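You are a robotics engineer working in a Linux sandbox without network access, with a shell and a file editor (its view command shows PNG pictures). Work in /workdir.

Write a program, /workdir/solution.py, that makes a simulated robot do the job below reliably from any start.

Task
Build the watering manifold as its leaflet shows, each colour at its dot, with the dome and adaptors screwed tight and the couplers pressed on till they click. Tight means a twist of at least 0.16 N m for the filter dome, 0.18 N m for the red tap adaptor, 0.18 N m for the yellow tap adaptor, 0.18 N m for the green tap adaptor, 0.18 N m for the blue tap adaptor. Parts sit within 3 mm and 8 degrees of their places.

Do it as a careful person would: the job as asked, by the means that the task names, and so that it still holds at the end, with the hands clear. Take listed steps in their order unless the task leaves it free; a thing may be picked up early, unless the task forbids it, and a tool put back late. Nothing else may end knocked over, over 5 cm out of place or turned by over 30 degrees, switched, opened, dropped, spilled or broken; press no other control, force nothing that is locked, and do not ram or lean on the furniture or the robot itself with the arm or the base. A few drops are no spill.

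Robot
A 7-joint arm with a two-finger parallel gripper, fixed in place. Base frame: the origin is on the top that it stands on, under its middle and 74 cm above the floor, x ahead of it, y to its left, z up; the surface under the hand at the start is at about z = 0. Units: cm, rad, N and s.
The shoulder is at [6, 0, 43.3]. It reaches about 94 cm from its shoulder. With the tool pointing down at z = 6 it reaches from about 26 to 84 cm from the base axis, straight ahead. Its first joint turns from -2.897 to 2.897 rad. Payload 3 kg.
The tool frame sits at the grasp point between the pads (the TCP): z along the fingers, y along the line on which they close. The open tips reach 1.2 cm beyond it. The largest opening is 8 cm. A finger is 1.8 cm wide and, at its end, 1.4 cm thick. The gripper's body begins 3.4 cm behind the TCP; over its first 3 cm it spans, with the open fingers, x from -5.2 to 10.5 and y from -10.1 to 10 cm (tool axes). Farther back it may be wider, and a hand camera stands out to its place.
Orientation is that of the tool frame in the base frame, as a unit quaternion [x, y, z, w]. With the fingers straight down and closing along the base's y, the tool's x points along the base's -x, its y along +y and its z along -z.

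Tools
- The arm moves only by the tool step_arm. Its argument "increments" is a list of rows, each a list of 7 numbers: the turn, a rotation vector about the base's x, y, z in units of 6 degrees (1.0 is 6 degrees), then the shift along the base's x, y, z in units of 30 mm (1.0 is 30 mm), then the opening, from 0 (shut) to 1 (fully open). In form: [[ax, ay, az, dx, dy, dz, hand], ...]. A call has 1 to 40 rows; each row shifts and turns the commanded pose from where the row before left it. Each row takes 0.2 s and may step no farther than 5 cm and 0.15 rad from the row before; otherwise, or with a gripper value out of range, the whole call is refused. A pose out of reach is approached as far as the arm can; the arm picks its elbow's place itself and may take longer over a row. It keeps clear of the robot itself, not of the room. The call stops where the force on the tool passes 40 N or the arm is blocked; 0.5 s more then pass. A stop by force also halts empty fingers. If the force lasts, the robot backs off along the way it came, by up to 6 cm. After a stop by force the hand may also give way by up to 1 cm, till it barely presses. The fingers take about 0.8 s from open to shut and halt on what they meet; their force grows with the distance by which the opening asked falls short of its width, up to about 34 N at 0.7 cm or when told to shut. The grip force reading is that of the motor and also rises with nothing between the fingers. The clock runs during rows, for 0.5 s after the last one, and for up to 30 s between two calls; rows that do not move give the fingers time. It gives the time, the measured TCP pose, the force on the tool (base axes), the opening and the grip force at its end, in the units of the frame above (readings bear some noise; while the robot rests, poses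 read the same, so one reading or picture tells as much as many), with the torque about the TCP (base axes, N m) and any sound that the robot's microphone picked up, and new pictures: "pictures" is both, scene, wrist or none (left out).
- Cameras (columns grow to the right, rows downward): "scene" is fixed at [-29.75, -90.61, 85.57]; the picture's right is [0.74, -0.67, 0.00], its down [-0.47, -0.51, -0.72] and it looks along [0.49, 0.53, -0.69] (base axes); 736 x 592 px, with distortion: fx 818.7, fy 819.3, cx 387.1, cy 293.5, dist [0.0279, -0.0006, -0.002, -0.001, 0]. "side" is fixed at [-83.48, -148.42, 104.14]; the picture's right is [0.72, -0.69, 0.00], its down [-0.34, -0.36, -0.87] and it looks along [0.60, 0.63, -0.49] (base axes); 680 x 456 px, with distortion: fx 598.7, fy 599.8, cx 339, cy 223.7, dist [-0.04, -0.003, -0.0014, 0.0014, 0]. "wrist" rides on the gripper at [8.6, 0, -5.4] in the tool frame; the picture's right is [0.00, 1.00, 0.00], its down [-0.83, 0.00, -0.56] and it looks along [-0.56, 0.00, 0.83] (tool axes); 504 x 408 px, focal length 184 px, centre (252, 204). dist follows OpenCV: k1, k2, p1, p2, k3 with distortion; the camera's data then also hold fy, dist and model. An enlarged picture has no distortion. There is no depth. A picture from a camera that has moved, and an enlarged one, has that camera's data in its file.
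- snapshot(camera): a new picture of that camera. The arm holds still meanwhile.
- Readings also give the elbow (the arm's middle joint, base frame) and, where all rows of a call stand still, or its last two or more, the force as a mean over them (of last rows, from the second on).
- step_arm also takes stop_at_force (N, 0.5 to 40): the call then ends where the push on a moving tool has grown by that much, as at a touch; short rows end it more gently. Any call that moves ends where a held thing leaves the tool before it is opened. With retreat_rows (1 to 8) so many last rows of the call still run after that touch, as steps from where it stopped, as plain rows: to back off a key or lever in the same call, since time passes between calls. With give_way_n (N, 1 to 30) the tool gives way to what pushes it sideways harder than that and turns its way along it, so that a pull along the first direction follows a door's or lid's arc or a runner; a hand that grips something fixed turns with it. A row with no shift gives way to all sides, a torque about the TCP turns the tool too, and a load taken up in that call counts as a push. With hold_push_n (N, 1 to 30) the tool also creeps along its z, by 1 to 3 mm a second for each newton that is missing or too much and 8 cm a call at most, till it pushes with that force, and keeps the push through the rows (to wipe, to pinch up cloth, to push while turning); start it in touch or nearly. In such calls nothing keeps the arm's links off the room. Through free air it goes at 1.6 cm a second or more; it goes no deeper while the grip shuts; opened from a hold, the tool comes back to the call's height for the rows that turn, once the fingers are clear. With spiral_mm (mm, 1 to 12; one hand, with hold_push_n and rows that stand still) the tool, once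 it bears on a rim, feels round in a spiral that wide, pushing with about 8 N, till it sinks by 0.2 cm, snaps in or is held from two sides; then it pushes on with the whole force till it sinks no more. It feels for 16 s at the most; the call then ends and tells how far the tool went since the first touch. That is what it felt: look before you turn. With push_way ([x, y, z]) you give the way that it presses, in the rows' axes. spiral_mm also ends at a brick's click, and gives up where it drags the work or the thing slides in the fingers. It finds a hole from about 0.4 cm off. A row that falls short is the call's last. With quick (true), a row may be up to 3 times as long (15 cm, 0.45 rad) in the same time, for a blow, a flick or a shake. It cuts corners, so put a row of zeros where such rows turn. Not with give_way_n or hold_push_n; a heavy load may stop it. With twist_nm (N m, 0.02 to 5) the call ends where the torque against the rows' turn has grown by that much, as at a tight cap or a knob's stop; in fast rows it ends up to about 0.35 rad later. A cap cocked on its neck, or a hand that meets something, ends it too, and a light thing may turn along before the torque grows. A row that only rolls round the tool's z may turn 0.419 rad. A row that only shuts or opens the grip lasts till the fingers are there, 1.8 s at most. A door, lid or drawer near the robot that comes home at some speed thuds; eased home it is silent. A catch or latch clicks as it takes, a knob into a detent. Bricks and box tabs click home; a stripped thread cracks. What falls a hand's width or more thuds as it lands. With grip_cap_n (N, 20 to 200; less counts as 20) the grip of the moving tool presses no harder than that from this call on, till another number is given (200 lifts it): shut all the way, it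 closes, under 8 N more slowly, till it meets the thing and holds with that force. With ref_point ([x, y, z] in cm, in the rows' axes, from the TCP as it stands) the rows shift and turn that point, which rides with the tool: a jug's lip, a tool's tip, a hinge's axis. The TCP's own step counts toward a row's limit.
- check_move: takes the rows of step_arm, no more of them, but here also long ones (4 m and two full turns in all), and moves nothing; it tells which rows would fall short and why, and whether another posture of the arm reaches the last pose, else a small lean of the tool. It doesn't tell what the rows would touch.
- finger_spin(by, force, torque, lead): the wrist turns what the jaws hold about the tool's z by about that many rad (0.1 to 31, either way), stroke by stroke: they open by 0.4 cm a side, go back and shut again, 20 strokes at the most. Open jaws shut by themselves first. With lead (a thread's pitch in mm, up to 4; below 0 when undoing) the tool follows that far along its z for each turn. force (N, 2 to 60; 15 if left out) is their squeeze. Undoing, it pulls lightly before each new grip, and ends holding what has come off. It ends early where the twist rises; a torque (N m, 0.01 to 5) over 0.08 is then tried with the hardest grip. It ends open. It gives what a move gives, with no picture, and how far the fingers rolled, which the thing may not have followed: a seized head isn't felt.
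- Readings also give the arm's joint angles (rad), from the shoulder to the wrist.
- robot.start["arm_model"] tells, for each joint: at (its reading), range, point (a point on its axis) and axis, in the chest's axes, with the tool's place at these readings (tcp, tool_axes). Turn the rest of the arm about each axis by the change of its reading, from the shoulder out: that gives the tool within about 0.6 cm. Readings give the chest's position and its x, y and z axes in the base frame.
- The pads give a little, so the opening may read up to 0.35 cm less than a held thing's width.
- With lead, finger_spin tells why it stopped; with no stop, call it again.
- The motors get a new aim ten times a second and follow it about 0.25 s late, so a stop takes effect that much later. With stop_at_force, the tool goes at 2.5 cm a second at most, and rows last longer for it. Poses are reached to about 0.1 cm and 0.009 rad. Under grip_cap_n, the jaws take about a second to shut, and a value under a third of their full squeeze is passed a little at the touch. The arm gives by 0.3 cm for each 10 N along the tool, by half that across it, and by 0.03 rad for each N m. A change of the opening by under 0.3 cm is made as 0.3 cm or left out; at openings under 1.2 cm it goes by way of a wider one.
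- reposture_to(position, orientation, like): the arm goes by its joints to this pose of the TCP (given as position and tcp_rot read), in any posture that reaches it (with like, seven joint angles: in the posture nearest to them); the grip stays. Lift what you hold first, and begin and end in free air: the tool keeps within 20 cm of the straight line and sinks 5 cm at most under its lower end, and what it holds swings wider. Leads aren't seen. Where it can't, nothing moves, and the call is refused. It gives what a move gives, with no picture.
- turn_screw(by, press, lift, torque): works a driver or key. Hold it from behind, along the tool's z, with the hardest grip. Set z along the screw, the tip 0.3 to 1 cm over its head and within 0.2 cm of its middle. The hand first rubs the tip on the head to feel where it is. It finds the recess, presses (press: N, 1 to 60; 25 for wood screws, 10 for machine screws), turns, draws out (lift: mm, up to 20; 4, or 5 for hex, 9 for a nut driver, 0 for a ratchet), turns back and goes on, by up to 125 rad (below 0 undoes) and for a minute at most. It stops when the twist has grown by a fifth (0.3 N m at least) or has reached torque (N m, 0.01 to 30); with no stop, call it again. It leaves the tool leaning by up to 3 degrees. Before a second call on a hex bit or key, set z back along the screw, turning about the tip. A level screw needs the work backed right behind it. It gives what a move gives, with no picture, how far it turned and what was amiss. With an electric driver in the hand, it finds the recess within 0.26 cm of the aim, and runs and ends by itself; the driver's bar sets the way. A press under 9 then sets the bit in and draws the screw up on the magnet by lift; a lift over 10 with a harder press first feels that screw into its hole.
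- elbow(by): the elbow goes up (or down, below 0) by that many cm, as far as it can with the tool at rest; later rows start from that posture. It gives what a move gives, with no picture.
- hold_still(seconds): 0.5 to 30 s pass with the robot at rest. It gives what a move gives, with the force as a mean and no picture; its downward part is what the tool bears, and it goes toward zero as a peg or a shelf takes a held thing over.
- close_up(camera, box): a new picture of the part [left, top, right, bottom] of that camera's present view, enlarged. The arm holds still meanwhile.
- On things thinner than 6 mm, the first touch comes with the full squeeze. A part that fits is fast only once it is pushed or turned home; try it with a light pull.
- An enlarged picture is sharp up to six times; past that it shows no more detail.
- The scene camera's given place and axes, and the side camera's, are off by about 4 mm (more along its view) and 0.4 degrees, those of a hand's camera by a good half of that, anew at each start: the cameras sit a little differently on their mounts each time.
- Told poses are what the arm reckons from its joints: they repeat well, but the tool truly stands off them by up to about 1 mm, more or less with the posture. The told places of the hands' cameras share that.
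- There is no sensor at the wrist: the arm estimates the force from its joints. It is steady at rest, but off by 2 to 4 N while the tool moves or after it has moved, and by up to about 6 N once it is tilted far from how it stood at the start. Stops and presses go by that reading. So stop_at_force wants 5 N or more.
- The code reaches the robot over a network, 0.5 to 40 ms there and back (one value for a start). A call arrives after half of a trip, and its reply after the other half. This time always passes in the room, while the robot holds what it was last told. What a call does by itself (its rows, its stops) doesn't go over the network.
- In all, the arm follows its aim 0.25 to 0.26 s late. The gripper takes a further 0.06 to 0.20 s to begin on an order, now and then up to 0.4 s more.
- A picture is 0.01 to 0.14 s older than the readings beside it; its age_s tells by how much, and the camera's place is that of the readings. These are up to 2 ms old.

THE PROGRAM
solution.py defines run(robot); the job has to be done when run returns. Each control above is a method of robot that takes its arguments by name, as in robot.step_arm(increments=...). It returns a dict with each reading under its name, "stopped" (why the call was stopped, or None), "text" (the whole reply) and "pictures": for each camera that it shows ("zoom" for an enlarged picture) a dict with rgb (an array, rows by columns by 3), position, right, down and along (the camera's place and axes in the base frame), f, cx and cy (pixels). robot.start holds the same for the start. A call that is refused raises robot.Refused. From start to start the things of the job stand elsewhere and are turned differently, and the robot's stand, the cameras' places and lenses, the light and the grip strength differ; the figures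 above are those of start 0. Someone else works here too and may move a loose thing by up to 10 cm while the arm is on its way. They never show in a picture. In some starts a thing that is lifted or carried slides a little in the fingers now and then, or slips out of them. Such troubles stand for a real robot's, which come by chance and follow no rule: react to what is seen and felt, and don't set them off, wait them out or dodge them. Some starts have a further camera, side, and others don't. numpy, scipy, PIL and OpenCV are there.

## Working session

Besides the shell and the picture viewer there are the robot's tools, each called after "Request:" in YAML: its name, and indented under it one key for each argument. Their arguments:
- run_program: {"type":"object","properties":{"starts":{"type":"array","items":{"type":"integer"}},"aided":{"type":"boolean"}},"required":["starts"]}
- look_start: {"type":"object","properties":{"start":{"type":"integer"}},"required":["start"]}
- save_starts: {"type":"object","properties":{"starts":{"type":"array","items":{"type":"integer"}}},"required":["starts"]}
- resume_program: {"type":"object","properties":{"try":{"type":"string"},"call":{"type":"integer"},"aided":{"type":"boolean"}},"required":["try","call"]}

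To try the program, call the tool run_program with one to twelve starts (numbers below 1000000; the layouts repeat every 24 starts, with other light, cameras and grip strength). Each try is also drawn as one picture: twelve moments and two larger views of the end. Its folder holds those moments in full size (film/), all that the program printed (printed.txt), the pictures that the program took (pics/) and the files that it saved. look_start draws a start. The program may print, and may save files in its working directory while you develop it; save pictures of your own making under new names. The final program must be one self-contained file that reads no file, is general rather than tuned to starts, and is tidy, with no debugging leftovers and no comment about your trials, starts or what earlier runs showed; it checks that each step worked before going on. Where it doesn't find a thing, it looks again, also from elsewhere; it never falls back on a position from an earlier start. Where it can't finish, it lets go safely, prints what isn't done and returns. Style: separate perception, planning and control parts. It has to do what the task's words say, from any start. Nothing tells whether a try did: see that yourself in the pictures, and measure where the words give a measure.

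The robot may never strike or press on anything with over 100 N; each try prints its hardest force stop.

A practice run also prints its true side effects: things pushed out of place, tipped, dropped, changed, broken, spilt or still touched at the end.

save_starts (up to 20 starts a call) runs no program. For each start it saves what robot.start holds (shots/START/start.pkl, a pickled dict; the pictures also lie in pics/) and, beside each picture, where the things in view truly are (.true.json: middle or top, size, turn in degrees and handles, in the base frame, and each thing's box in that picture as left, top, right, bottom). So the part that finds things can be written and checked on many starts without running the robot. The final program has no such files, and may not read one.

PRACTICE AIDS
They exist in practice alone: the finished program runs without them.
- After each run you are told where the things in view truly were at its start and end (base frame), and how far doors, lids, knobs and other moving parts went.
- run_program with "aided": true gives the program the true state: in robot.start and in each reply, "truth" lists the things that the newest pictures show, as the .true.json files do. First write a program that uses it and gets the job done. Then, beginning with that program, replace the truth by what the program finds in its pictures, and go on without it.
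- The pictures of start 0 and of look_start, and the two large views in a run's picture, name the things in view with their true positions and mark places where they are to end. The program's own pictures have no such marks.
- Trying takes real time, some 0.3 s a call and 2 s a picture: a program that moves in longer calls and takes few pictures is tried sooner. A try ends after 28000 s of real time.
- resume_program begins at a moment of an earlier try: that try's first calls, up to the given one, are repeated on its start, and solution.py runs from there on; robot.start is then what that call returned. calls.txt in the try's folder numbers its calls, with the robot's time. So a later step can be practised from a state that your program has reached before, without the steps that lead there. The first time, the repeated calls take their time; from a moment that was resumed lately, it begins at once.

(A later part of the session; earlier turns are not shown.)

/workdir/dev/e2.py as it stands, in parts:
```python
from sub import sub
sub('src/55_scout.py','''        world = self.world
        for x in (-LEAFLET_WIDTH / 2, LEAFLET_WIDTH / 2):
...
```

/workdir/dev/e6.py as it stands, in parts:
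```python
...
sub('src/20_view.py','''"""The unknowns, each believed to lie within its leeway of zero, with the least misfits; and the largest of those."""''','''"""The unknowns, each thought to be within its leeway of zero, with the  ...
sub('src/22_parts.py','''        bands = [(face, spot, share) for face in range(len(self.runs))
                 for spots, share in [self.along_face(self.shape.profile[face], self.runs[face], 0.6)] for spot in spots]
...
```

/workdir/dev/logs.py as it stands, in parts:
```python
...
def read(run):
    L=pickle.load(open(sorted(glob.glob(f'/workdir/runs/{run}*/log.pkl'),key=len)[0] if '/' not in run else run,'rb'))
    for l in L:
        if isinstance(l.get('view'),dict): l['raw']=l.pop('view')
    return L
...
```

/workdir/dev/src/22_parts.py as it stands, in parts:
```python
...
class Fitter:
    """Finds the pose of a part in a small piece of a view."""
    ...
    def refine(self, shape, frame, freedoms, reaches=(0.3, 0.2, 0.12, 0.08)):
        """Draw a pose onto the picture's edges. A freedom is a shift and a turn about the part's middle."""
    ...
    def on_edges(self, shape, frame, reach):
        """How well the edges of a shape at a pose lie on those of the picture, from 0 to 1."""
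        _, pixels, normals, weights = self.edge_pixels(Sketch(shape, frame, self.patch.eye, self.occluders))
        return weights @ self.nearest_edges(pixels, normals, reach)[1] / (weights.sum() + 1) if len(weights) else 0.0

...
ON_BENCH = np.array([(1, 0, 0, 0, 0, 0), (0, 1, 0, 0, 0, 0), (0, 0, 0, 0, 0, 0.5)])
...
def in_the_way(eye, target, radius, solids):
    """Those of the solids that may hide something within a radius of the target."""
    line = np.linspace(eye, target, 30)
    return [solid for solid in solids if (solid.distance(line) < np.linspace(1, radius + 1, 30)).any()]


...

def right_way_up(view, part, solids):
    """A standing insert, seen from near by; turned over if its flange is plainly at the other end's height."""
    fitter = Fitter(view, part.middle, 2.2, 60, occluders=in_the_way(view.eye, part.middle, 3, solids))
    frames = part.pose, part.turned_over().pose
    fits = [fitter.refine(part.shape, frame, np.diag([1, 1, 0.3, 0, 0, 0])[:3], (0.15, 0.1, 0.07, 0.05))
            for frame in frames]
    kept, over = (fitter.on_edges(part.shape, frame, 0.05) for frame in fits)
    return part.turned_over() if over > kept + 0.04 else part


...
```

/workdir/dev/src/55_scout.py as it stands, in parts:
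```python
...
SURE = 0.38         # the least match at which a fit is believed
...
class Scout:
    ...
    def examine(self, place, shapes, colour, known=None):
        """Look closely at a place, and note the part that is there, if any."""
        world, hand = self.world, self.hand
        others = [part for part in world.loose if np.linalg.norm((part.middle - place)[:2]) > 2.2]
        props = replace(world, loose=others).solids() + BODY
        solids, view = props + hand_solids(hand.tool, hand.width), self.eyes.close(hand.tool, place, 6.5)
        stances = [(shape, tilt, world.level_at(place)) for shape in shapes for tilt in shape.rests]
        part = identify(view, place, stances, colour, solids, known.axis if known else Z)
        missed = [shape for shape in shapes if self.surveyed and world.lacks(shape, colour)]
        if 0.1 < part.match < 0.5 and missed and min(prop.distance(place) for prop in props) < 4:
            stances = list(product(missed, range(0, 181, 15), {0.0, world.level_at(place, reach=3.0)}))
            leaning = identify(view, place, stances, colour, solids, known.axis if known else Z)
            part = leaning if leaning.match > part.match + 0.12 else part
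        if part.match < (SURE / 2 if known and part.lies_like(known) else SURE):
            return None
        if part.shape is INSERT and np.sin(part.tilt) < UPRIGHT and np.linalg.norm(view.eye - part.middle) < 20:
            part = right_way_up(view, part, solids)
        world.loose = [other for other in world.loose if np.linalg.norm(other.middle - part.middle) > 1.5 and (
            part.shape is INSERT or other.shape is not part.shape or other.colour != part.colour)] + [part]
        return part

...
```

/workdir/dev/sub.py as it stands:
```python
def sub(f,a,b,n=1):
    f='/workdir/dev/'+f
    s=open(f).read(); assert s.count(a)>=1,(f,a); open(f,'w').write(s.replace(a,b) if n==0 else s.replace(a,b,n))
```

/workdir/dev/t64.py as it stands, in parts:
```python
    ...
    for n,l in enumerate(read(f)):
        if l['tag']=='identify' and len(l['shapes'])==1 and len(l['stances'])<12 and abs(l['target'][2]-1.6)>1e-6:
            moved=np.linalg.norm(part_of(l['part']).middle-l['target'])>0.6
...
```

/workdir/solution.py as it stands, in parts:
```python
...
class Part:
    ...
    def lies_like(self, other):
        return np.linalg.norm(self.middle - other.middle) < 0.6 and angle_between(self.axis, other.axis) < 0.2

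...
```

```bash
cd /workdir/dev; export OMP_NUM_THREADS=1 OPENBLAS_NUM_THREADS=1; sed -i "s/len(l\['stances'\])<12/len(l.get('stances',()))<12 and 'likely' in l/" t64.py; timeout 560 python -u t64.py
```

```text
312
filter screen True 11 [0.42 0.53 0.6  0.66 0.75]
filter screen False 1 [0.58 0.58 0.58 0.58 0.58]
filter dome True 15 [0.25 0.35 0.52 0.57 0.61]
filter dome False 7 [0.03 0.06 0.11 0.23 0.24]
flow insert True 49 [0.16 0.53 0.58 0.63 0.69]
flow insert False 10 [0.02 0.04 0.14 0.3  0.41]
tap adaptor True 32 [0.25 0.56 0.6  0.63 0.68]
tap adaptor False 36 [0.02 0.04 0.1  0.19 0.2 ]
hose coupler True 131 [0.14 0.41 0.58 0.65 0.68]
hose coupler False 16 [0.06 0.1  0.12 0.27 0.3 ]
('026_start13', 83, 'hose coupler', True, True, np.float64(0.5093703338872508), np.float64(0.27328188562665623))
('026_start2', 82, 'hose coupler', True, True, np.float64(0.4802885844916294), np.float64(0.32137443941740024))
('026_start24', 110, 'hose coupler', True, True, np.float64(0.5241516562863517), np.float64(0.26087462053876576))
('026_start25', 83, 'hose coupler', True, True, np.float64(0.2879962394386517), np.float64(0.3271827171046246))
('026_start25', 86, 'hose coupler', True, True, np.float64(0.5861363800301276), np.float64(0.33739310166394587))
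('026_start25', 89, 'hose coupler', True, True, np.float64(0.596137831881081), np.float64(0.3386071388799239))
('026_start25', 92, 'hose coupler', True, True, np.float64(0.585379796500475), np.float64(0.3367853411352295))
('026_start25', 95, 'hose coupler', True, True, np.float64(0.5857503584847761), np.float64(0.3352103932712667))
('026_start25', 98, 'hose coupler', True, True, np.float64(0.5875506736074689), np.float64(0.3346381616886998))
('026_start25', 101, 'hose coupler', True, True, np.float64(0.5852282153058062), np.float64(0.32417010926950635))
('026_start25', 104, 'hose coupler', True, True, np.float64(0.5820907999289129), np.float64(0.3296693063173318))
('026_start25', 107, 'hose coupler', True, True, np.float64(0.5890265902422086), np.float64(0.3358782701450721))
('026_start25', 110, 'hose coupler', True, True, np.float64(0.5708126322450342), np.float64(0.3294601552340157))
('026_start25', 113, 'hose coupler', True, True, np.float64(0.5903520359295276), np.float64(0.32763295440797746))
('026_start25', 116, 'hose coupler', True, True, np.float64(0.5853657601078172), np.float64(0.34351494585605424))
('026_start25', 119, 'hose coupler', True, True, np.float64(0.581781464658819), np.float64(0.32792355736628787))
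('026_start25', 122, 'hose coupler', True, True, np.float64(0.5911915050281088), np.float64(0.33543063773854526))
('026_start25', 125, 'hose coupler', True, True, np.float64(0.587311600016687), np.float64(0.3276835169014489))
('026_start25', 128, 'hose coupler', True, True, np.float64(0.5940602367227983), np.float64(0.3319859380579646))
('026_start25', 131, 'hose coupler', True, True, np.float64(0.5924115511087374), np.float64(0.33617391190701196))
('026_start25', 138, 'hose coupler', True, True, np.float64(0.58912224798181), np.float64(0.3390847585732397))
('026_start25', 141, 'hose coupler', True, True, np.float64(0.576070529076284), np.float64(0.32922288514032305))
('026_start25', 144, 'hose coupler', True, True, np.float64(0.5814155542320345), np.float64(0.31930094442217066))
('026_start30', 160, 'hose coupler', True, True, np.float64(0.5560143884541111), np.float64(0.2578990726911287))
('026_start30', 208, 'hose coupler', True, True, np.float64(0.5531804224796893), np.float64(0.24914769129150757))
('026_start31', 88, 'hose coupler', True, True, np.float64(0.5209324523264152), np.float64(0.37849630145397317))
('027_start75', 197, 'hose coupler', True, True, np.float64(0.5053060297524611), np.float64(0.2774529609300269))
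('027_start77', 150, 'hose coupler', True, True, np.float64(0.5013952402871151), np.float64(0.33760378261617546))
('027_start80', 243, 'hose coupler', True, True, np.float64(0.5244841073902581), np.float64(0.34847255144636047))
('027_start82', 182, 'hose coupler', True, True, np.float64(0.5211671007860649), np.float64(0.2435908554396248))
('028_start101', 151, 'hose coupler', True, True, np.float64(0.13647068288799796), np.float64(0.364887949159012))
('028_start105', 110, 'hose coupler', True, True, np.float64(0.5591393383024268), np.float64(0.3265627181925328))
('028_start105', 332, 'hose coupler', True, True, np.float64(0.5717296099590037), np.float64(0.37737338748614657))
('028_start105', 401, 'hose coupler', True, True, np.float64(0.5471971489748688), np.float64(0.3299352820822502))
('028_start106', 84, 'filter screen', True, True, np.float64(0.42125713728633724), np.float64(0.19250354243558596))
('028_start108', 89, 'hose coupler', True, True, np.float64(0.48795708672498306), np.float64(0.176370729530144))
('028_start96', 109, 'hose coupler', True, True, np.float64(0.5028982440772397), np.float64(0.21702702696560036))
('028_start96', 113, 'hose coupler', True, True, np.float64(0.27387353691183486), np.float64(0.3489989992147347))
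('028_start99', 97, 'tap adaptor', True, True, np.float64(0.543214893726435), np.float64(0.3663119484590902))
('028_start99', 200, 'hose coupler', True, True, np.float64(0.5466524380636979), np.float64(0.07120973287760136))
('028_start99', 204, 'hose coupler', True, True, np.float64(0.5939181028187837), np.float64(-0.015772523664599667))
('028_start99', 215, 'hose coupler', True, True, np.float64(0.5680788487031914), np.float64(0.080077272816404))
```

```bash
cd /workdir/dev; export OMP_NUM_THREADS=1 OPENBLAS_NUM_THREADS=1; python - <<'E'
from sub import *
sub('src/22_parts.py','''def right_way_up(''','''def by_outline(view, known, solids):
    """A known part, if its edges are seen where it lay; they show even where shade swallows its colour."""
    shape, occluders = known.shape, in_the_way(view.eye, known.middle, 4, solids)
    fitter = Fitter(view, known.middle, shape.length / 2 + 2.5, 28, occluders=occluders)
    frame = fitter.refine(shape, known.pose, ON_BENCH, (0.2, 0.12, 0.08))
    return replace(known, pose=frame) if fitter.on_edges(shape, frame, 0.08) > 0.46 else None


def right_way_up(''')
sub('src/55_scout.py','''        if part.match < (SURE / 2 if known and part.lies_like(known) else SURE):
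            return None
''','''        if part.match < (SURE / 2 if known and part.lies_like(known) else SURE):
            part = known and by_outline(view, known, solids)
        if not part:
            return None
''')
E
./lib.sh; sed -n '/def examine/,/def take_stock/p' src/55_scout.py; python unused.py; awk 'length>120{print FILENAME": "FNR}' src/*.py; ./mk.sh dbg.py; python -c "import ast;ast.parse(open('../solution.py').read())"
```

```text
    def examine(self, place, shapes, colour, known=None):
        """Look closely at a place, and note the part that is there, if any."""
        world, hand = self.world, self.hand
        others = [part for part in world.loose if np.linalg.norm((part.middle - place)[:2]) > 2.2]
        props = replace(world, loose=others).solids() + BODY
        solids, view = props + hand_solids(hand.tool, hand.width), self.eyes.close(hand.tool, place, 6.5)
        stances = [(shape, tilt, world.level_at(place)) for shape in shapes for tilt in shape.rests]
        part = identify(view, place, stances, colour, solids, known.axis if known else Z)
        missed = [shape for shape in shapes if self.surveyed and world.lacks(shape, colour)]
        if 0.1 < part.match < 0.5 and missed and min(prop.distance(place) for prop in props) < 4:
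            stances = list(product(missed, range(0, 181, 15), {0.0, world.level_at(place, reach=3.0)}))
            leaning = identify(view, place, stances, colour, solids, known.axis if known else Z)
            part = leaning if leaning.match > part.match + 0.12 else part
        if part.match < (SURE / 2 if known and part.lies_like(known) else SURE):
            part = known and by_outline(view, known, solids)
        if not part:
            return None
        if part.shape is INSERT and np.sin(part.tilt) < UPRIGHT and np.linalg.norm(view.eye - part.middle) < 20:
            part = right_way_up(view, part, solids)
        world.loose = [other for other in world.loose if np.linalg.norm(other.middle - part.middle) > 1.5 and (
            part.shape is INSERT or other.shape is not part.shape or other.colour != part.colour)] + [part]
        return part

    def recheck(self, part):
        """A known part as it is seen now, unless it is hidden from here; it is forgotten if it is gone."""
        eye, solids = self.eyes.expected(self.hand.tool).eye, self.world.solids(without=part)
        if hidden(eye, carry(part.pose, part.shape.hull), solids).mean() > 0.6:
            return part
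        self.world.loose = [other for other in self.world.loose if other is not part]
        return self.examine(part.middle, (part.shape,), part.colour, known=part)

    def take_stock(self, near=None):
unused arg a_screw home
unused arg a_screw seat
unused arg a_note r
unused arg a_note aim
unused attr said 2318
unused name w 2340
```

Request:
run_program:
  starts: [120,121,122,123,124,125,126,127,128,129,130,131]
  aided: true

```text
start 120: the program ran to its end; ended at 282 s after 138 calls; force stops 0; side effects: none; picture: runs/029_start120/film.png
truly, at the start (base frame, cm): watering manifold middle [39.4, -32.4, 3.8], turned -86.0 degrees; filter screen middle [25.7, -15.6, 3.0], turned 25.0 degrees; flow insert middle [26.9, -32.4, 1.3], turned 58.0 degrees; flow insert middle [21.5, -39.1, 1.3], turned 56.0 degrees; flow insert middle [24.3, -46.5, 1.3], turned 107.0 degrees; flow insert middle [42.0, -67.6, 1.3], turned -173.0 degrees; filter dome middle [47.3, -5.7, 2.4], turned -158.0 degrees; red tap adaptor middle [35.7, -3.8, 1.6], turned 82.0 degrees; red hose coupler middle [19.0, -59.6, 3.0], turned 155.0 degrees; yellow tap adaptor middle [10.1, -31.7, 1.6], turned -35.0 degrees; yellow hose coupler middle [27.5, -39.0, 1.5], turned 120.0 degrees; green tap adaptor middle [17.9, -5.1, 1.6], turned 34.0 degrees; green hose coupler middle [28.8, -74.2, 1.5], turned -102.0 degrees; blue tap adaptor middle [25.5, -23.2, 1.6], turned -151.0 degrees; blue hose coupler middle [16.7, -44.6, 1.5], turned 91.0 degrees; leaflet middle [57.9, -34.8, 13.3], turned -90.0 degrees
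truly, at the end (base frame, cm): watering manifold middle [39.4, -32.4, 3.8], turned -86.0 degrees; filter screen middle [38.6, -18.9, 9.0], turned -156.0 degrees; flow insert middle [26.9, -32.4, 1.3], turned 58.0 degrees; flow insert middle [21.5, -39.1, 1.3], turned 56.0 degrees; flow insert middle [24.3, -46.5, 1.3], turned 107.0 degrees; flow insert middle [42.0, -67.6, 1.3], turned -173.0 degrees; filter dome middle [47.3, -5.7, 2.4], turned -158.0 degrees; red tap adaptor middle [35.7, -3.8, 1.6], turned 82.0 degrees; red hose coupler middle [19.0, -59.6, 3.0], turned 155.0 degrees; yellow tap adaptor middle [10.1, -31.7, 1.6], turned -35.0 degrees; yellow hose coupler middle [27.5, -39.0, 1.5], turned 120.0 degrees; green tap adaptor middle [17.9, -5.1, 1.6], turned 34.0 degrees; green hose coupler middle [28.8, -74.2, 1.5], turned -102.0 degrees; blue tap adaptor middle [25.5, -23.2, 1.6], turned -151.0 degrees; blue hose coupler middle [16.7, -44.6, 1.5], turned 91.0 degrees; leaflet middle [57.9, -34.8, 13.3], turned -90.0 degrees
Stopped, because filter dome: the part cannot be grasped. Not done: filter dome, outlet 1 flow insert, outlet 2 flow insert, outlet 3 flow insert, outlet 4 flow insert, red tap adaptor, yellow tap adaptor, green tap adaptor, blue tap adaptor, red hose coupler, yellow hose coupler, green hose coupler, blue hose coupler.

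start 121: the program ran to its end; ended at 1542 s after 1060 calls; force stops 0; side effects: none; picture: runs/029_start121/film.png
truly, at the start (base frame, cm): watering manifold middle [36.0, 40.4, 3.8], turned 1.0 degrees; filter screen middle [22.8, 16.4, 3.0], turned 77.0 degrees; flow insert middle [54.3, 23.5, 1.3], turned -13.0 degrees; flow insert middle [74.4, 39.2, 1.3], turned -43.0 degrees; flow insert middle [63.8, 43.9, 1.3], turned 89.0 degrees; flow insert middle [37.6, 29.7, 1.3], turned 63.0 degrees; filter dome middle [9.9, 39.4, 2.4], turned 70.0 degrees; red tap adaptor middle [-0.9, 27.6, 1.6], turned -113.0 degrees; red hose coupler middle [62.6, 17.2, 1.5], turned 155.0 degrees; yellow tap adaptor middle [26.6, 27.3, 1.6], turned -153.0 degrees; yellow hose coupler middle [35.1, 18.6, 1.5], turned -114.0 degrees; green tap adaptor middle [8.0, 26.2, 1.6], turned -159.0 degrees; green hose coupler middle [72.8, 21.7, 1.5], turned 56.0 degrees; blue tap adaptor middle [28.9, 17.3, 1.6], turned -80.0 degrees; blue hose coupler middle [46.0, 27.6, 1.5], turned -47.0 degrees; leaflet middle [34.8, 57.9, 13.3], turned 0.0 degrees
truly, at the end (base frame, cm): watering manifold middle [36.0, 40.5, 3.8], turned 0.0 degrees; filter screen middle [22.4, 40.3, 9.0], turned -58.0 degrees; flow insert middle [36.5, 40.5, 7.5], turned 15.0 degrees; flow insert middle [49.5, 40.6, 7.5], turned 0.0 degrees; flow insert middle [43.0, 40.6, 7.5], turned 103.0 degrees; flow insert middle [30.0, 40.5, 7.5], turned 32.0 degrees; filter dome middle [22.5, 40.4, 9.5], turned -78.0 degrees; red tap adaptor middle [30.0, 40.4, 8.9], turned 46.0 degrees; red hose coupler middle [30.0, 40.4, 12.1], turned 15.0 degrees; yellow tap adaptor middle [36.5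, 40.5, 8.9], turned -9.0 degrees; yellow hose coupler middle [36.5, 40.5, 12.1], turned -75.0 degrees; green tap adaptor middle [43.0, 40.5, 8.9], turned 38.0 degrees; green hose coupler middle [43.0, 40.5, 12.1], turned 84.0 degrees; blue tap adaptor middle [49.5, 40.6, 8.9], turned 63.0 degrees; blue hose coupler middle [49.5, 40.6, 12.1], turned 45.0 degrees; leaflet middle [34.8, 57.9, 13.3], turned 0.0 degrees
The manifold is built.

start 122: the program ran to its end; ended at 1736 s after 1160 calls; force stops 3, the hardest at 40 N; side effects: none; picture: runs/029_start122/film.png
truly, at the start (base frame, cm): watering manifold middle [40.2, -36.0, 3.8], turned -92.0 degrees; filter screen middle [29.5, -23.1, 3.0], turned -6.0 degrees; flow insert middle [12.5, -67.9, 1.3], turned 147.0 degrees; flow insert middle [54.2, -65.5, 1.3], turned 117.0 degrees; flow insert middle [29.4, -38.9, 1.3], turned 28.0 degrees; flow insert middle [46.3, -61.4, 1.3], turned 96.0 degrees; filter dome middle [48.7, 3.2, 2.4], turned -71.0 degrees; red tap adaptor middle [24.2, -5.3, 1.6], turned 90.0 degrees; red hose coupler middle [14.5, -52.7, 1.5], turned -163.0 degrees; yellow tap adaptor middle [15.5, -21.5, 1.6], turned 116.0 degrees; yellow hose coupler middle [20.4, -42.8, 1.5], turned -32.0 degrees; green tap adaptor middle [28.8, 4.8, 1.6], turned -149.0 degrees; green hose coupler middle [24.0, -62.5, 1.5], turned 108.0 degrees; blue tap adaptor middle [42.0, -10.6, 1.6], turned 146.0 degrees; blue hose coupler middle [27.8, -47.8, 1.5], turned -86.0 degrees; insert block middle [34.5, -61.3, 0.9], turned -90.0 degrees
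truly, at the end (base frame, cm): watering manifold middle [40.2, -35.8, 3.8], turned -92.0 degrees; filter screen middle [40.9, -22.3, 9.0], turned -5.0 degrees; flow insert middle [39.7, -49.3, 7.5], turned -50.0 degrees; flow insert middle [40.0, -42.9, 7.5], turned 131.0 degrees; flow insert middle [40.6, -29.9, 7.5], turned 12.0 degrees; flow insert middle [40.2, -36.4, 7.5], turned 96.0 degrees; filter dome middle [40.8, -22.3, 9.5], turned -149.0 degrees; red tap adaptor middle [40.5, -29.8, 8.9], turned -6.0 degrees; red hose coupler middle [40.5, -29.8, 12.1], turned -37.0 degrees; yellow tap adaptor middle [40.2, -36.3, 8.9], turned -84.0 degrees; yellow hose coupler middle [40.2, -36.3, 12.1], turned -54.0 degrees; green tap adaptor middle [39.9, -42.8, 8.9], turned -40.0 degrees; green hose coupler middle [39.9, -42.8, 12.1], turned -121.0 degrees; blue tap adaptor middle [39.7, -49.3, 8.9], turned -132.0 degrees; blue hose coupler middle [39.7, -49.3, 12.1], turned -44.0 degrees; insert block middle [34.5, -61.3, 0.9], turned -90.0 degrees
The manifold is built.

start 123: the program ran to its end; ended at 400 s after 166 calls; force stops 0; side effects: none; picture: runs/029_start123/film.png
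truly, at the start (base frame, cm): watering manifold middle [40.1, 3.0, 3.8], turned -90.0 degrees; filter screen middle [13.3, 40.8, 3.0], turned -97.0 degrees; flow insert middle [30.4, 6.7, 1.3], turned -43.0 degrees; flow insert middle [11.7, -31.2, 1.3], turned 79.0 degrees; flow insert middle [21.1, -28.5, 1.3], turned -29.0 degrees; flow insert middle [50.1, -19.1, 1.3], turned 143.0 degrees; filter dome middle [39.1, 46.1, 2.4], turned 119.0 degrees; red tap adaptor middle [21.7, 23.9, 2.5], turned -176.0 degrees; red hose coupler middle [22.6, -20.7, 1.5], turned -25.0 degrees; yellow tap adaptor middle [28.5, 15.4, 1.6], turned 75.0 degrees; yellow hose coupler middle [24.5, -3.8, 1.5], turned -33.0 degrees; green tap adaptor middle [23.7, 40.5, 1.6], turned -136.0 degrees; green hose coupler middle [28.9, -31.7, 1.5], turned -92.0 degrees; blue hose coupler middle [23.5, -10.9, 1.5], turned 162.0 degrees; insert block middle [34.5, -21.3, 0.9], turned -90.0 degrees
truly, at the end (base frame, cm): watering manifold middle [40.1, 3.0, 3.8], turned -90.0 degrees; filter screen middle [40.2, 16.4, 9.0], turned 98.0 degrees; flow insert middle [30.4, 6.7, 1.3], turned -43.0 degrees; flow insert middle [11.7, -31.2, 1.3], turned 79.0 degrees; flow insert middle [21.1, -28.5, 1.3], turned -29.0 degrees; flow insert middle [50.1, -19.1, 1.3], turned 143.0 degrees; filter dome middle [39.1, 46.1, 2.4], turned 119.0 degrees; red tap adaptor middle [21.7, 23.9, 2.5], turned -176.0 degrees; red hose coupler middle [22.6, -20.7, 1.5], turned -25.0 degrees; yellow tap adaptor middle [28.5, 15.4, 1.6], turned 75.0 degrees; yellow hose coupler middle [24.5, -3.8, 1.5], turned -33.0 degrees; green tap adaptor middle [23.7, 40.5, 1.6], turned -136.0 degrees; green hose coupler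 middle [28.9, -31.7, 1.5], turned -92.0 degrees; blue hose coupler middle [23.5, -10.9, 1.5], turned 162.0 degrees; leaflet middle [56.9, 6.2, 13.3], turned -90.0 degrees; insert block middle [34.5, -21.3, 0.9], turned -90.0 degrees
Stopped, because filter dome: the part cannot be grasped. Not done: filter dome, outlet 1 flow insert, outlet 2 flow insert, outlet 3 flow insert, outlet 4 flow insert, red tap adaptor, yellow tap adaptor, green tap adaptor, blue tap adaptor, red hose coupler, yellow hose coupler, green hose coupler, blue hose coupler.

start 124: the program ran to its end; ended at 1463 s after 1005 calls; force stops 0; side effects: none; picture: runs/029_start124/film.png
truly, at the start (base frame, cm): watering manifold middle [46.5, -8.7, 3.8], turned -141.0 degrees; filter screen middle [58.9, 22.7, 3.0], turned 29.0 degrees; flow insert middle [29.5, -22.3, 1.3], turned 3.0 degrees; flow insert middle [33.5, 0.6, 1.3], turned 135.0 degrees; flow insert middle [9.0, -31.0, 1.3], turned 25.0 degrees; flow insert middle [4.9, -35.4, 1.3], turned 58.0 degrees; filter dome middle [63.0, 15.7, 2.4], turned 73.0 degrees; red tap adaptor middle [49.9, 14.1, 1.6], turned 50.0 degrees; red hose coupler middle [17.0, -6.3, 1.5], turned 167.0 degrees; yellow tap adaptor middle [30.9, 10.1, 1.6], turned 49.0 degrees; yellow hose coupler middle [23.5, -11.3, 1.5], turned -64.0 degrees; green tap adaptor middle [45.9, 20.8, 1.6], turned -84.0 degrees; green hose coupler middle [5.6, -19.4, 1.5], turned -167.0 degrees; blue tap adaptor middle [38.5, 10.5, 2.5], turned 122.0 degrees; blue hose coupler middle [14.9, -15.8, 1.5], turned 77.0 degrees
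truly, at the end (base frame, cm): watering manifold middle [46.4, -8.6, 3.8], turned -142.0 degrees; filter screen middle [57.0, -0.3, 9.0], turned -46.0 degrees; flow insert middle [46.1, -9.0, 7.5], turned -45.0 degrees; flow insert middle [51.2, -4.9, 7.5], turned -166.0 degrees; flow insert middle [41.0, -13.0, 7.5], turned 97.0 degrees; flow insert middle [35.9, -17.0, 7.5], turned 147.0 degrees; filter dome middle [57.0, -0.3, 9.5], turned 159.0 degrees; red tap adaptor middle [51.1, -4.9, 8.9], turned 121.0 degrees; red hose coupler middle [51.1, -4.9, 12.1], turned -40.0 degrees; yellow tap adaptor middle [46.0, -9.0, 8.9], turned -57.0 degrees; yellow hose coupler middle [46.0, -9.0, 12.1], turned 128.0 degrees; green tap adaptor middle [40.9, -13.0, 8.9], turned -13.0 degrees; green hose coupler middle [40.9, -13.0, 12.1], turned -164.0 degrees; blue tap adaptor middle [35.8, -17.0, 8.9], turned 108.0 degrees; blue hose coupler middle [35.8, -17.0, 12.1], turned -68.0 degrees; leaflet middle [56.4, -25.5, 13.3], turned -135.0 degrees
The manifold is built.

start 125: the program ran to its end; ended at 1620 s after 1094 calls; force stops 2, the hardest at 48 N; side effects: none; picture: runs/029_start125/film.png
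truly, at the start (base frame, cm): watering manifold middle [39.5, 37.3, 3.8], turned -90.0 degrees; filter screen middle [29.9, 68.5, 3.0], turned 33.0 degrees; flow insert middle [23.4, -5.6, 1.3], turned -149.0 degrees; flow insert middle [56.7, 9.1, 1.3], turned 123.0 degrees; flow insert middle [43.0, 5.7, 1.3], turned -118.0 degrees; flow insert middle [27.5, 36.6, 1.3], turned -63.0 degrees; filter dome middle [43.9, 69.4, 2.4], turned 4.0 degrees; red tap adaptor middle [17.7, 60.5, 1.6], turned -74.0 degrees; red hose coupler middle [18.5, 0.8, 1.5], turned 127.0 degrees; yellow tap adaptor middle [23.6, 42.9, 1.6], turned 16.0 degrees; yellow hose coupler middle [24.7, 28.6, 1.5], turned -30.0 degrees; green tap adaptor middle [10.6, 60.4, 2.5], turned 179.0 degrees; green hose coupler middle [40.2, -3.9, 1.5], turned -171.0 degrees; blue tap adaptor middle [34.5, 59.5, 1.6], turned 168.0 degrees; blue hose coupler middle [20.4, 20.8, 1.5], turned 72.0 degrees
truly, at the end (base frame, cm): watering manifold middle [39.5, 37.3, 3.8], turned -90.0 degrees; filter screen middle [39.6, 50.7, 9.0], turned -88.0 degrees; flow insert middle [39.6, 23.8, 7.5], turned 30.0 degrees; flow insert middle [39.6, 30.3, 7.5], turned -32.0 degrees; flow insert middle [39.6, 43.3, 7.5], turned -108.0 degrees; filter dome middle [39.5, 50.8, 9.5], turned -164.0 degrees; red tap adaptor middle [39.5, 43.3, 8.9], turned 92.0 degrees; red hose coupler middle [39.5, 43.3, 12.1], turned 54.0 degrees; yellow tap adaptor middle [39.5, 36.8, 8.9], turned 38.0 degrees; yellow hose coupler middle [39.5, 36.8, 12.1], turned -45.0 degrees; green tap adaptor middle [39.5, 30.3, 8.9], turned 150.0 degrees; green hose coupler middle [39.5, 30.3, 12.1], turned 64.0 degrees; blue tap adaptor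 middle [39.5, 23.8, 8.9], turned 2.0 degrees; blue hose coupler middle [39.5, 23.8, 12.1], turned -120.0 degrees; leaflet middle [57.3, 34.9, 13.3], turned -91.0 degrees; insert block middle [34.5, 8.7, 0.9], turned -90.0 degrees
The manifold is built.

start 126: the program ran to its end; ended at 1771 s after 1145 calls; force stops 0; side effects: none; picture: runs/029_start126/film.png
truly, at the start (base frame, cm): watering manifold middle [38.6, -18.1, 3.8], turned -134.0 degrees; filter screen middle [57.6, 18.4, 3.0], turned -143.0 degrees; flow insert middle [14.6, -23.0, 1.3], turned 89.0 degrees; flow insert middle [2.0, -46.9, 1.3], turned -98.0 degrees; flow insert middle [22.5, -12.1, 1.3], turned 147.0 degrees; flow insert middle [10.0, -43.0, 1.3], turned 45.0 degrees; filter dome middle [57.8, 2.8, 2.4], turned 99.0 degrees; red tap adaptor middle [35.6, 17.0, 1.6], turned 154.0 degrees; red hose coupler middle [7.9, -18.5, 1.5], turned -94.0 degrees; yellow tap adaptor middle [38.6, 4.7, 1.6], turned -46.0 degrees; yellow hose coupler middle [32.2, -3.5, 1.5], turned -19.0 degrees; green tap adaptor middle [41.2, 23.7, 1.6], turned 70.0 degrees; green hose coupler middle [3.5, -26.2, 3.0], turned 155.0 degrees; blue tap adaptor middle [48.1, 5.2, 1.6], turned 21.0 degrees; blue hose coupler middle [17.0, -16.1, 1.5], turned 56.0 degrees; insert block middle [16.4, -32.4, 0.9], turned -135.0 degrees
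truly, at the end (base frame, cm): watering manifold middle [38.6, -17.9, 3.8], turned -135.0 degrees; filter screen middle [48.1, -8.3, 9.0], turned -8.0 degrees; flow insert middle [38.3, -18.3, 7.5], turned 11.0 degrees; flow insert middle [29.1, -27.5, 7.5], turned -39.0 degrees; flow insert middle [42.9, -13.7, 7.5], turned -125.0 degrees; flow insert middle [33.7, -22.9, 7.5], turned 103.0 degrees; filter dome middle [48.1, -8.3, 9.5], turned 165.0 degrees; red tap adaptor middle [42.8, -13.7, 8.9], turned 97.0 degrees; red hose coupler middle [42.8, -13.7, 12.1], turned -50.0 degrees; yellow tap adaptor middle [38.2, -18.3, 8.9], turned -75.0 degrees; yellow hose coupler middle [38.2, -18.3, 12.1], turned -90.0 degrees; green tap adaptor middle [33.6, -22.9, 8.9], turned -17.0 degrees; green hose coupler middle [33.6, -22.9, 12.1], turned 5.0 degrees; blue tap adaptor middle [29.1, -27.5, 8.9], turned -139.0 degrees; blue hose coupler middle [29.1, -27.5, 12.1], turned 27.0 degrees; leaflet middle [51.7, -30.2, 13.3], turned -135.0 degrees
truly, parts that move: rubbish wheelie bin lid turns from 0 (shut) to 110 (open) degrees: -0 at the start, -0 to -0 on the way, -0 at the end
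The manifold is built.

start 127: the program ran to its end; ended at 1470 s after 1020 calls; force stops 1, the hardest at 40 N; side effects: none; picture: runs/029_start127/film.png
truly, at the start (base frame, cm): watering manifold middle [39.5, -34.9, 3.8], turned -90.0 degrees; filter screen middle [41.7, -0.6, 3.0], turned -173.0 degrees; flow insert middle [39.0, -69.6, 1.3], turned -179.0 degrees; flow insert middle [21.4, -75.9, 1.3], turned 21.0 degrees; flow insert middle [25.7, -39.1, 1.3], turned 83.0 degrees; flow insert middle [22.1, -43.4, 1.3], turned 18.0 degrees; filter dome middle [26.3, -7.8, 2.4], turned 163.0 degrees; red tap adaptor middle [8.1, -19.7, 1.6], turned -100.0 degrees; red hose coupler middle [17.5, -53.9, 1.5], turned -13.0 degrees; yellow tap adaptor middle [17.2, -27.3, 1.6], turned -164.0 degrees; yellow hose coupler middle [17.1, -34.1, 1.5], turned -23.0 degrees; green tap adaptor middle [26.4, 6.1, 1.6], turned 64.0 degrees; green hose coupler middle [23.6, -63.3, 1.5], turned -175.0 degrees; blue tap adaptor middle [24.6, -29.5, 1.6], turned 88.0 degrees; blue hose coupler middle [29.3, -46.1, 1.5], turned 98.0 degrees; leaflet middle [57.4, -34.4, 13.3], turned -89.0 degrees
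truly, at the end (base frame, cm): watering manifold middle [39.4, -34.7, 3.8], turned -90.0 degrees; filter screen middle [39.5, -21.1, 9.0], turned 110.0 degrees; flow insert middle [39.5, -41.7, 7.5], turned -135.0 degrees; flow insert middle [39.5, -48.2, 7.5], turned 47.0 degrees; flow insert middle [39.5, -28.7, 7.5], turned 126.0 degrees; flow insert middle [39.5, -35.2, 7.5], turned 49.0 degrees; filter dome middle [39.4, -21.2, 9.5], turned 18.0 degrees; red tap adaptor middle [39.4, -28.7, 8.9], turned -58.0 degrees; red hose coupler middle [39.4, -28.7, 12.1], turned 174.0 degrees; yellow tap adaptor middle [39.4, -35.2, 8.9], turned -62.0 degrees; yellow hose coupler middle [39.4, -35.2, 12.1], turned -44.0 degrees; green tap adaptor middle [39.4, -41.7, 8.9], turned -12.0 degrees; green hose coupler middle [39.4, -41.7, 12.1], turned -27.0 degrees; blue tap adaptor middle [39.4, -48.2, 8.9], turned -134.0 degrees; blue hose coupler middle [39.4, -48.2, 12.1], turned -29.0 degrees; leaflet middle [57.4, -34.4, 13.3], turned -89.0 degrees
The manifold is built.

start 128: the program ran to its end; ended at 1520 s after 1084 calls; force stops 0; side effects: none; picture: runs/029_start128/film.png
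truly, at the start (base frame, cm): watering manifold middle [33.4, 40.0, 3.8], turned -1.0 degrees; filter screen middle [29.6, 23.3, 3.0], turned 79.0 degrees; flow insert middle [49.0, 23.4, 1.3], turned -7.0 degrees; flow insert middle [75.1, 35.8, 1.3], turned -145.0 degrees; flow insert middle [74.9, 44.7, 1.3], turned 169.0 degrees; flow insert middle [62.3, 50.8, 1.3], turned -158.0 degrees; filter dome middle [7.8, 34.4, 2.4], turned -52.0 degrees; red tap adaptor middle [22.4, 8.4, 1.6], turned -180.0 degrees; red hose coupler middle [61.1, 25.9, 1.5], turned 61.0 degrees; yellow tap adaptor middle [22.6, 29.0, 1.6], turned -159.0 degrees; yellow hose coupler middle [42.8, 24.6, 1.5], turned -86.0 degrees; green tap adaptor middle [-4.5, 26.4, 1.6], turned -51.0 degrees; green hose coupler middle [69.4, 24.7, 1.5], turned -127.0 degrees; blue tap adaptor middle [29.4, 17.3, 1.6], turned 25.0 degrees; blue hose coupler middle [52.4, 17.8, 3.0], turned -89.0 degrees; insert block middle [61.3, 34.5, 0.9], turned 0.0 degrees
truly, at the end (base frame, cm): watering manifold middle [33.3, 40.0, 3.8], turned -1.0 degrees; filter screen middle [19.8, 40.3, 9.0], turned -56.0 degrees; flow insert middle [27.3, 40.2, 7.5], turned 53.0 degrees; flow insert middle [46.8, 39.8, 7.5], turned 2.0 degrees; flow insert middle [40.3, 39.9, 7.5], turned 78.0 degrees; flow insert middle [33.8, 40.1, 7.5], turned -143.0 degrees; filter dome middle [19.8, 40.3, 9.5], turned 112.0 degrees; red tap adaptor middle [27.3, 40.2, 8.9], turned -117.0 degrees; red hose coupler middle [27.3, 40.2, 12.1], turned 78.0 degrees; yellow tap adaptor middle [33.8, 40.0, 8.9], turned -160.0 degrees; yellow hose coupler middle [33.8, 40.0, 12.1], turned -60.0 degrees; green tap adaptor middle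 [40.3, 39.9, 8.9], turned 92.0 degrees; green hose coupler middle [40.3, 39.9, 12.1], turned 91.0 degrees; blue tap adaptor middle [46.8, 39.7, 8.9], turned -57.0 degrees; blue hose coupler middle [46.8, 39.7, 12.1], turned -59.0 degrees; leaflet middle [34.8, 57.9, 13.3], turned 0.0 degrees
The manifold is built.

start 129: the program ran to its end; ended at 1855 s after 1184 calls; force stops 1, the hardest at 40 N; side effects: none; picture: runs/029_start129/film.png
truly, at the start (base frame, cm): watering manifold middle [38.7, -29.6, 3.8], turned -87.0 degrees; filter screen middle [23.6, -29.8, 3.0], turned -167.0 degrees; flow insert middle [17.3, -68.3, 1.3], turned 7.0 degrees; flow insert middle [51.5, -67.1, 1.3], turned 57.0 degrees; flow insert middle [27.1, -53.7, 1.3], turned 34.0 degrees; flow insert middle [22.5, -59.1, 1.3], turned -136.0 degrees; filter dome middle [29.0, 0.4, 2.4], turned -163.0 degrees; red tap adaptor middle [6.7, -22.1, 1.6], turned -57.0 degrees; red hose coupler middle [16.2, -53.7, 3.0], turned -175.0 degrees; yellow tap adaptor middle [15.7, -20.1, 1.6], turned 37.0 degrees; yellow hose coupler middle [22.2, -36.3, 1.5], turned 96.0 degrees; green tap adaptor middle [18.9, -2.1, 1.6], turned -83.0 degrees; green hose coupler middle [11.1, -61.7, 3.0], turned 173.0 degrees; blue tap adaptor middle [27.3, -22.4, 1.6], turned -28.0 degrees; blue hose coupler middle [21.7, -49.4, 3.0], turned 167.0 degrees; insert block middle [34.5, -61.3, 0.9], turned -90.0 degrees
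truly, at the end (base frame, cm): watering manifold middle [38.6, -29.6, 3.8], turned -88.0 degrees; filter screen middle [38.0, -16.1, 9.0], turned -4.0 degrees; flow insert middle [39.2, -43.1, 7.5], turned 36.0 degrees; flow insert middle [38.9, -36.6, 7.5], turned 15.0 degrees; flow insert middle [38.4, -23.6, 7.5], turned 50.0 degrees; flow insert middle [38.7, -30.1, 7.5], turned -112.0 degrees; filter dome middle [38.1, -16.1, 9.5], turned 111.0 degrees; red tap adaptor middle [38.4, -23.6, 8.9], turned -81.0 degrees; red hose coupler middle [38.4, -23.6, 12.1], turned -160.0 degrees; yellow tap adaptor middle [38.6, -30.0, 8.9], turned -96.0 degrees; yellow hose coupler middle [38.6, -30.0, 12.1], turned -164.0 degrees; green tap adaptor middle [38.9, -36.5, 8.9], turned -107.0 degrees; green hose coupler middle [38.9, -36.5, 12.1], turned -141.0 degrees; blue tap adaptor middle [39.2, -43.0, 8.9], turned 156.0 degrees; blue hose coupler middle [39.2, -43.0, 12.1], turned -163.0 degrees; leaflet middle [57.9, -34.8, 13.3], turned -90.0 degrees
The manifold is built.

start 130: the program ran to its end; ended at 1753 s after 1060 calls; force stops 0; side effects: none; picture: runs/029_start130/film.png
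truly, at the start (base frame, cm): watering manifold middle [55.3, -1.5, 3.8], turned -138.0 degrees; filter screen middle [58.5, 20.5, 3.0], turned 14.0 degrees; flow insert middle [49.4, 9.2, 1.3], turned 153.0 degrees; flow insert middle [27.5, 4.9, 1.3], turned -41.0 degrees; flow insert middle [39.4, -31.5, 1.3], turned -1.0 degrees; flow insert middle [32.6, -27.2, 1.3], turned 161.0 degrees; filter dome middle [74.3, 19.7, 2.4], turned 84.0 degrees; red tap adaptor middle [58.9, 29.7, 1.6], turned 129.0 degrees; red hose coupler middle [21.6, -14.9, 1.5], turned -44.0 degrees; yellow tap adaptor middle [39.3, 21.3, 1.6], turned -153.0 degrees; yellow hose coupler middle [36.7, -0.9, 3.0], turned 107.0 degrees; green tap adaptor middle [53.3, 41.8, 1.6], turned -121.0 degrees; green hose coupler middle [16.2, -25.5, 1.5], turned 70.0 degrees; blue tap adaptor middle [53.3, 27.7, 1.6], turned -40.0 degrees; blue hose coupler middle [25.6, -7.4, 1.5], turned 167.0 degrees
truly, at the end (base frame, cm): watering manifold middle [55.2, -1.4, 3.8], turned -138.0 degrees; filter screen middle [65.3, 7.6, 9.0], turned 108.0 degrees; flow insert middle [59.7, 2.6, 7.5], turned 93.0 degrees; flow insert middle [54.8, -1.8, 7.5], turned 51.0 degrees; filter dome middle [65.2, 7.6, 9.5], turned 40.0 degrees; red tap adaptor middle [59.6, 2.6, 8.9], turned -87.0 degrees; red hose coupler middle [59.6, 2.6, 12.1], turned 4.0 degrees; yellow tap adaptor middle [54.8, -1.8, 8.9], turned 19.0 degrees; yellow hose coupler middle [54.8, -1.8, 12.1], turned 106.0 degrees; green tap adaptor middle [50.0, -6.1, 8.9], turned 12.0 degrees; green hose coupler middle [50.0, -6.1, 12.1], turned 90.0 degrees; blue tap adaptor middle [45.1, -10.5, 8.9], turned 3.0 degrees; blue hose coupler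 middle [45.1, -10.5, 12.1], turned 59.0 degrees; leaflet middle [65.8, -16.0, 13.3], turned -135.0 degrees; insert block middle [30.5, -18.2, 0.9], turned -135.0 degrees
The manifold is built.

start 131: the program ran to its end; ended at 1677 s after 1098 calls; force stops 0; side effects: none; picture: runs/029_start131/film.png
truly, at the start (base frame, cm): watering manifold middle [39.0, 15.2, 3.8], turned -90.0 degrees; filter screen middle [42.1, 49.2, 3.0], turned -40.0 degrees; flow insert middle [26.8, -3.0, 1.3], turned 87.0 degrees; flow insert middle [38.7, -23.1, 1.3], turned 24.0 degrees; flow insert middle [29.7, 9.3, 1.3], turned -56.0 degrees; flow insert middle [52.0, -11.3, 1.3], turned 137.0 degrees; filter dome middle [34.2, 37.6, 3.2], turned 174.0 degrees; red tap adaptor middle [20.6, 35.3, 1.6], turned -6.0 degrees; red hose coupler middle [16.4, -9.0, 1.5], turned -50.0 degrees; yellow tap adaptor middle [29.4, 30.0, 1.6], turned -81.0 degrees; yellow hose coupler middle [21.6, 15.9, 1.5], turned 10.0 degrees; green tap adaptor middle [20.3, 45.4, 1.6], turned 109.0 degrees; green hose coupler middle [20.2, -19.0, 1.5], turned 108.0 degrees; blue tap adaptor middle [20.5, 27.6, 1.6], turned -10.0 degrees; blue hose coupler middle [24.7, -10.0, 1.5], turned -71.0 degrees; leaflet middle [57.9, 15.2, 13.3], turned -90.0 degrees
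truly, at the end (base frame, cm): watering manifold middle [39.0, 15.0, 3.8], turned -90.0 degrees; filter screen middle [39.1, 28.5, 9.0], turned -26.0 degrees; flow insert middle [39.1, 14.5, 7.5], turned 11.0 degrees; flow insert middle [39.0, 1.6, 7.5], turned 54.0 degrees; flow insert middle [39.1, 21.1, 7.5], turned -117.0 degrees; flow insert middle [39.1, 8.0, 7.5], turned 166.0 degrees; filter dome middle [39.1, 28.5, 9.5], turned -141.0 degrees; red tap adaptor middle [39.1, 21.0, 8.9], turned 156.0 degrees; red hose coupler middle [39.1, 21.0, 12.1], turned -44.0 degrees; yellow tap adaptor middle [39.0, 14.5, 8.9], turned -38.0 degrees; yellow hose coupler middle [39.0, 14.5, 12.1], turned -165.0 degrees; green tap adaptor middle [39.0, 8.0, 8.9], turned 41.0 degrees; green hose coupler middle [39.0, 8.0, 12.1], turned 71.0 degrees; blue tap adaptor middle [39.0, 1.5, 8.9], turned -20.0 degrees; blue hose coupler middle [39.0, 1.5, 12.1], turned -135.0 degrees; insert block middle [34.5, -11.3, 0.9], turned -90.0 degrees
The manifold is built.
```

```bash
cd /workdir/dev; for s in 120 123; do echo == $s; grep -n "dome\|TROUBLE\|bench\|survey\|calibrated\|block" /workdir/runs/029_start$s/trace.txt | cut -c1-180 | head -24; done
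```

```text
== 120
2:  17.1   calibrated [ 39.57 -32.4    0.  ] -86.33 n [4, 4, 4, 4] misfit 0.011 [ 0.12 -0.25 -0.03]
3:  29.3   bench [ 48.54 -35.15] -90.1 []
11:  33.5   #15 identify  dome [47.36 -5.74  2.4 ] t90 m0.79 d34 err [ 0.06 -0.04  0.  ] tilt 90 dyaw 0
24: 104.9   #28 identify  dome [ 50.64 -51.93   2.4 ] t90 m0.39 d53 err [  3.34 -46.23  -0.  ] tilt 90 dyaw -62
31: 178.1 survey: 14 parts; block True
41: 213.2 SEAT filter dome
42: 213.2 TROUBLE in next_move : the part cannot be grasped | tool [ 38.65 -18.93  15.71] w 3.38
45: 221.0 SEAT filter dome
46: 221.0 TROUBLE in next_move : the part cannot be grasped | tool [ 49.08 -51.14  24.22] w 3.38
51: 227.0 SEAT filter dome
52: 227.0 TROUBLE in next_move : the part cannot be grasped | tool [ 49.08 -51.14  24.22] w 3.38
55: 247.2 SEAT filter dome
56: 247.2 TROUBLE in next_move : the part cannot be grasped | tool [ 48.92 -52.04  24.21] w 3.38
59: 252.9 SEAT filter dome
60: 252.9 TROUBLE in next_move : the part cannot be grasped | tool [ 48.92 -52.04  24.21] w 3.38
63: 258.8 SEAT filter dome
64: 258.8 TROUBLE in next_move : the part cannot be grasped | tool [ 48.92 -52.04  24.21] w 3.38
67: 265.4 SEAT filter dome
68: 265.4 TROUBLE in next_move : the part cannot be grasped | tool [ 49.17 -52.85  24.2 ] w 3.38
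71: 271.3 SEAT filter dome
72: 271.3 TROUBLE in next_move : the part cannot be grasped | tool [ 49.17 -52.85  24.2 ] w 3.38
75: 277.2 SEAT filter dome
76: 277.2 TROUBLE in next_move : the part cannot be grasped | tool [ 49.17 -52.85  24.2 ] w 3.38
== 123
2:  15.6   calibrated [40.15  2.9   0.  ] -90.50 n [4, 3, 3, 4] misfit 0.005 [ 0.17 -0.17 -0.66]
3:  25.6   bench [48.38  6.13] -91.1 [(array([-0.98,  0.25]), -90.0)]
9:  30.6   #13 identify  dome [39.08 46.01  2.4 ] t90 m0.81 d41 err [-0.02 -0.09 -0.  ] tilt 90 dyaw 0
10:  30.6   #14 identify  dome [49.14 25.44  2.4 ] t90 m0.19 d35 err [ 10.04 -20.66  -0.  ] tilt 90 dyaw 151
33: 178.7   #37 identify  dome [48.88  4.35  2.4 ] t90 m0.33 d52 err [  9.78 -41.75  -0.  ] tilt 90 dyaw 151
34: 178.7   #38 identify  dome [49.18  4.41  2.4 ] t90 m0.47 d48 err [ 10.08 -41.69  -0.  ] tilt 90 dyaw 136
35: 178.7 survey: 14 parts; block True
45: 223.9 SEAT filter dome
46: 223.9 TROUBLE in next_move : the part cannot be grasped | tool [40.18 16.37 15.66] w 3.4
52: 230.8   #46 identify  dome [50.51 25.67  2.4 ] t90 m0.36 d36 err [ 11.41 -20.43   0.  ] tilt 90 dyaw 101
53: 230.8 SEAT filter dome
54: 230.8 TROUBLE in next_move : the part cannot be grasped | tool [47.49  4.46 24.2 ] w 3.4
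60: 259.7   #51 identify  dome [50.69 25.83  2.4 ] t90 m0.37 d36 err [ 11.59 -20.27  -0.  ] tilt 90 dyaw 101
61: 259.7 SEAT filter dome
62: 259.7 TROUBLE in next_move : the part cannot be grasped | tool [47.49  4.46 24.2 ] w 3.4
69: 287.9   #57 identify  dome [50.5  25.65  2.4 ] t90 m0.35 d36 err [ 11.4  -20.45   0.  ] tilt 90 dyaw 101
70: 287.9 SEAT filter dome
71: 287.9 TROUBLE in next_move : the part cannot be grasped | tool [47.49  4.46 24.2 ] w 3.4
78: 320.2   #63 identify  dome [50.69 25.83  2.4 ] t90 m0.37 d36 err [ 11.59 -20.27  -0.  ] tilt 90 dyaw 101
79: 320.2 SEAT filter dome
80: 320.2 TROUBLE in next_move : the part cannot be grasped | tool [47.49  4.46 24.2 ] w 3.4
86: 355.1   #68 identify  dome [50.5  25.66  2.4 ] t90 m0.35 d36 err [ 11.4  -20.44  -0.  ] tilt 90 dyaw 101
87: 355.1 SEAT filter dome
88: 355.1 TROUBLE in next_move : the part cannot be grasped | tool [47.49  4.46 24.2 ] w 3.4
```

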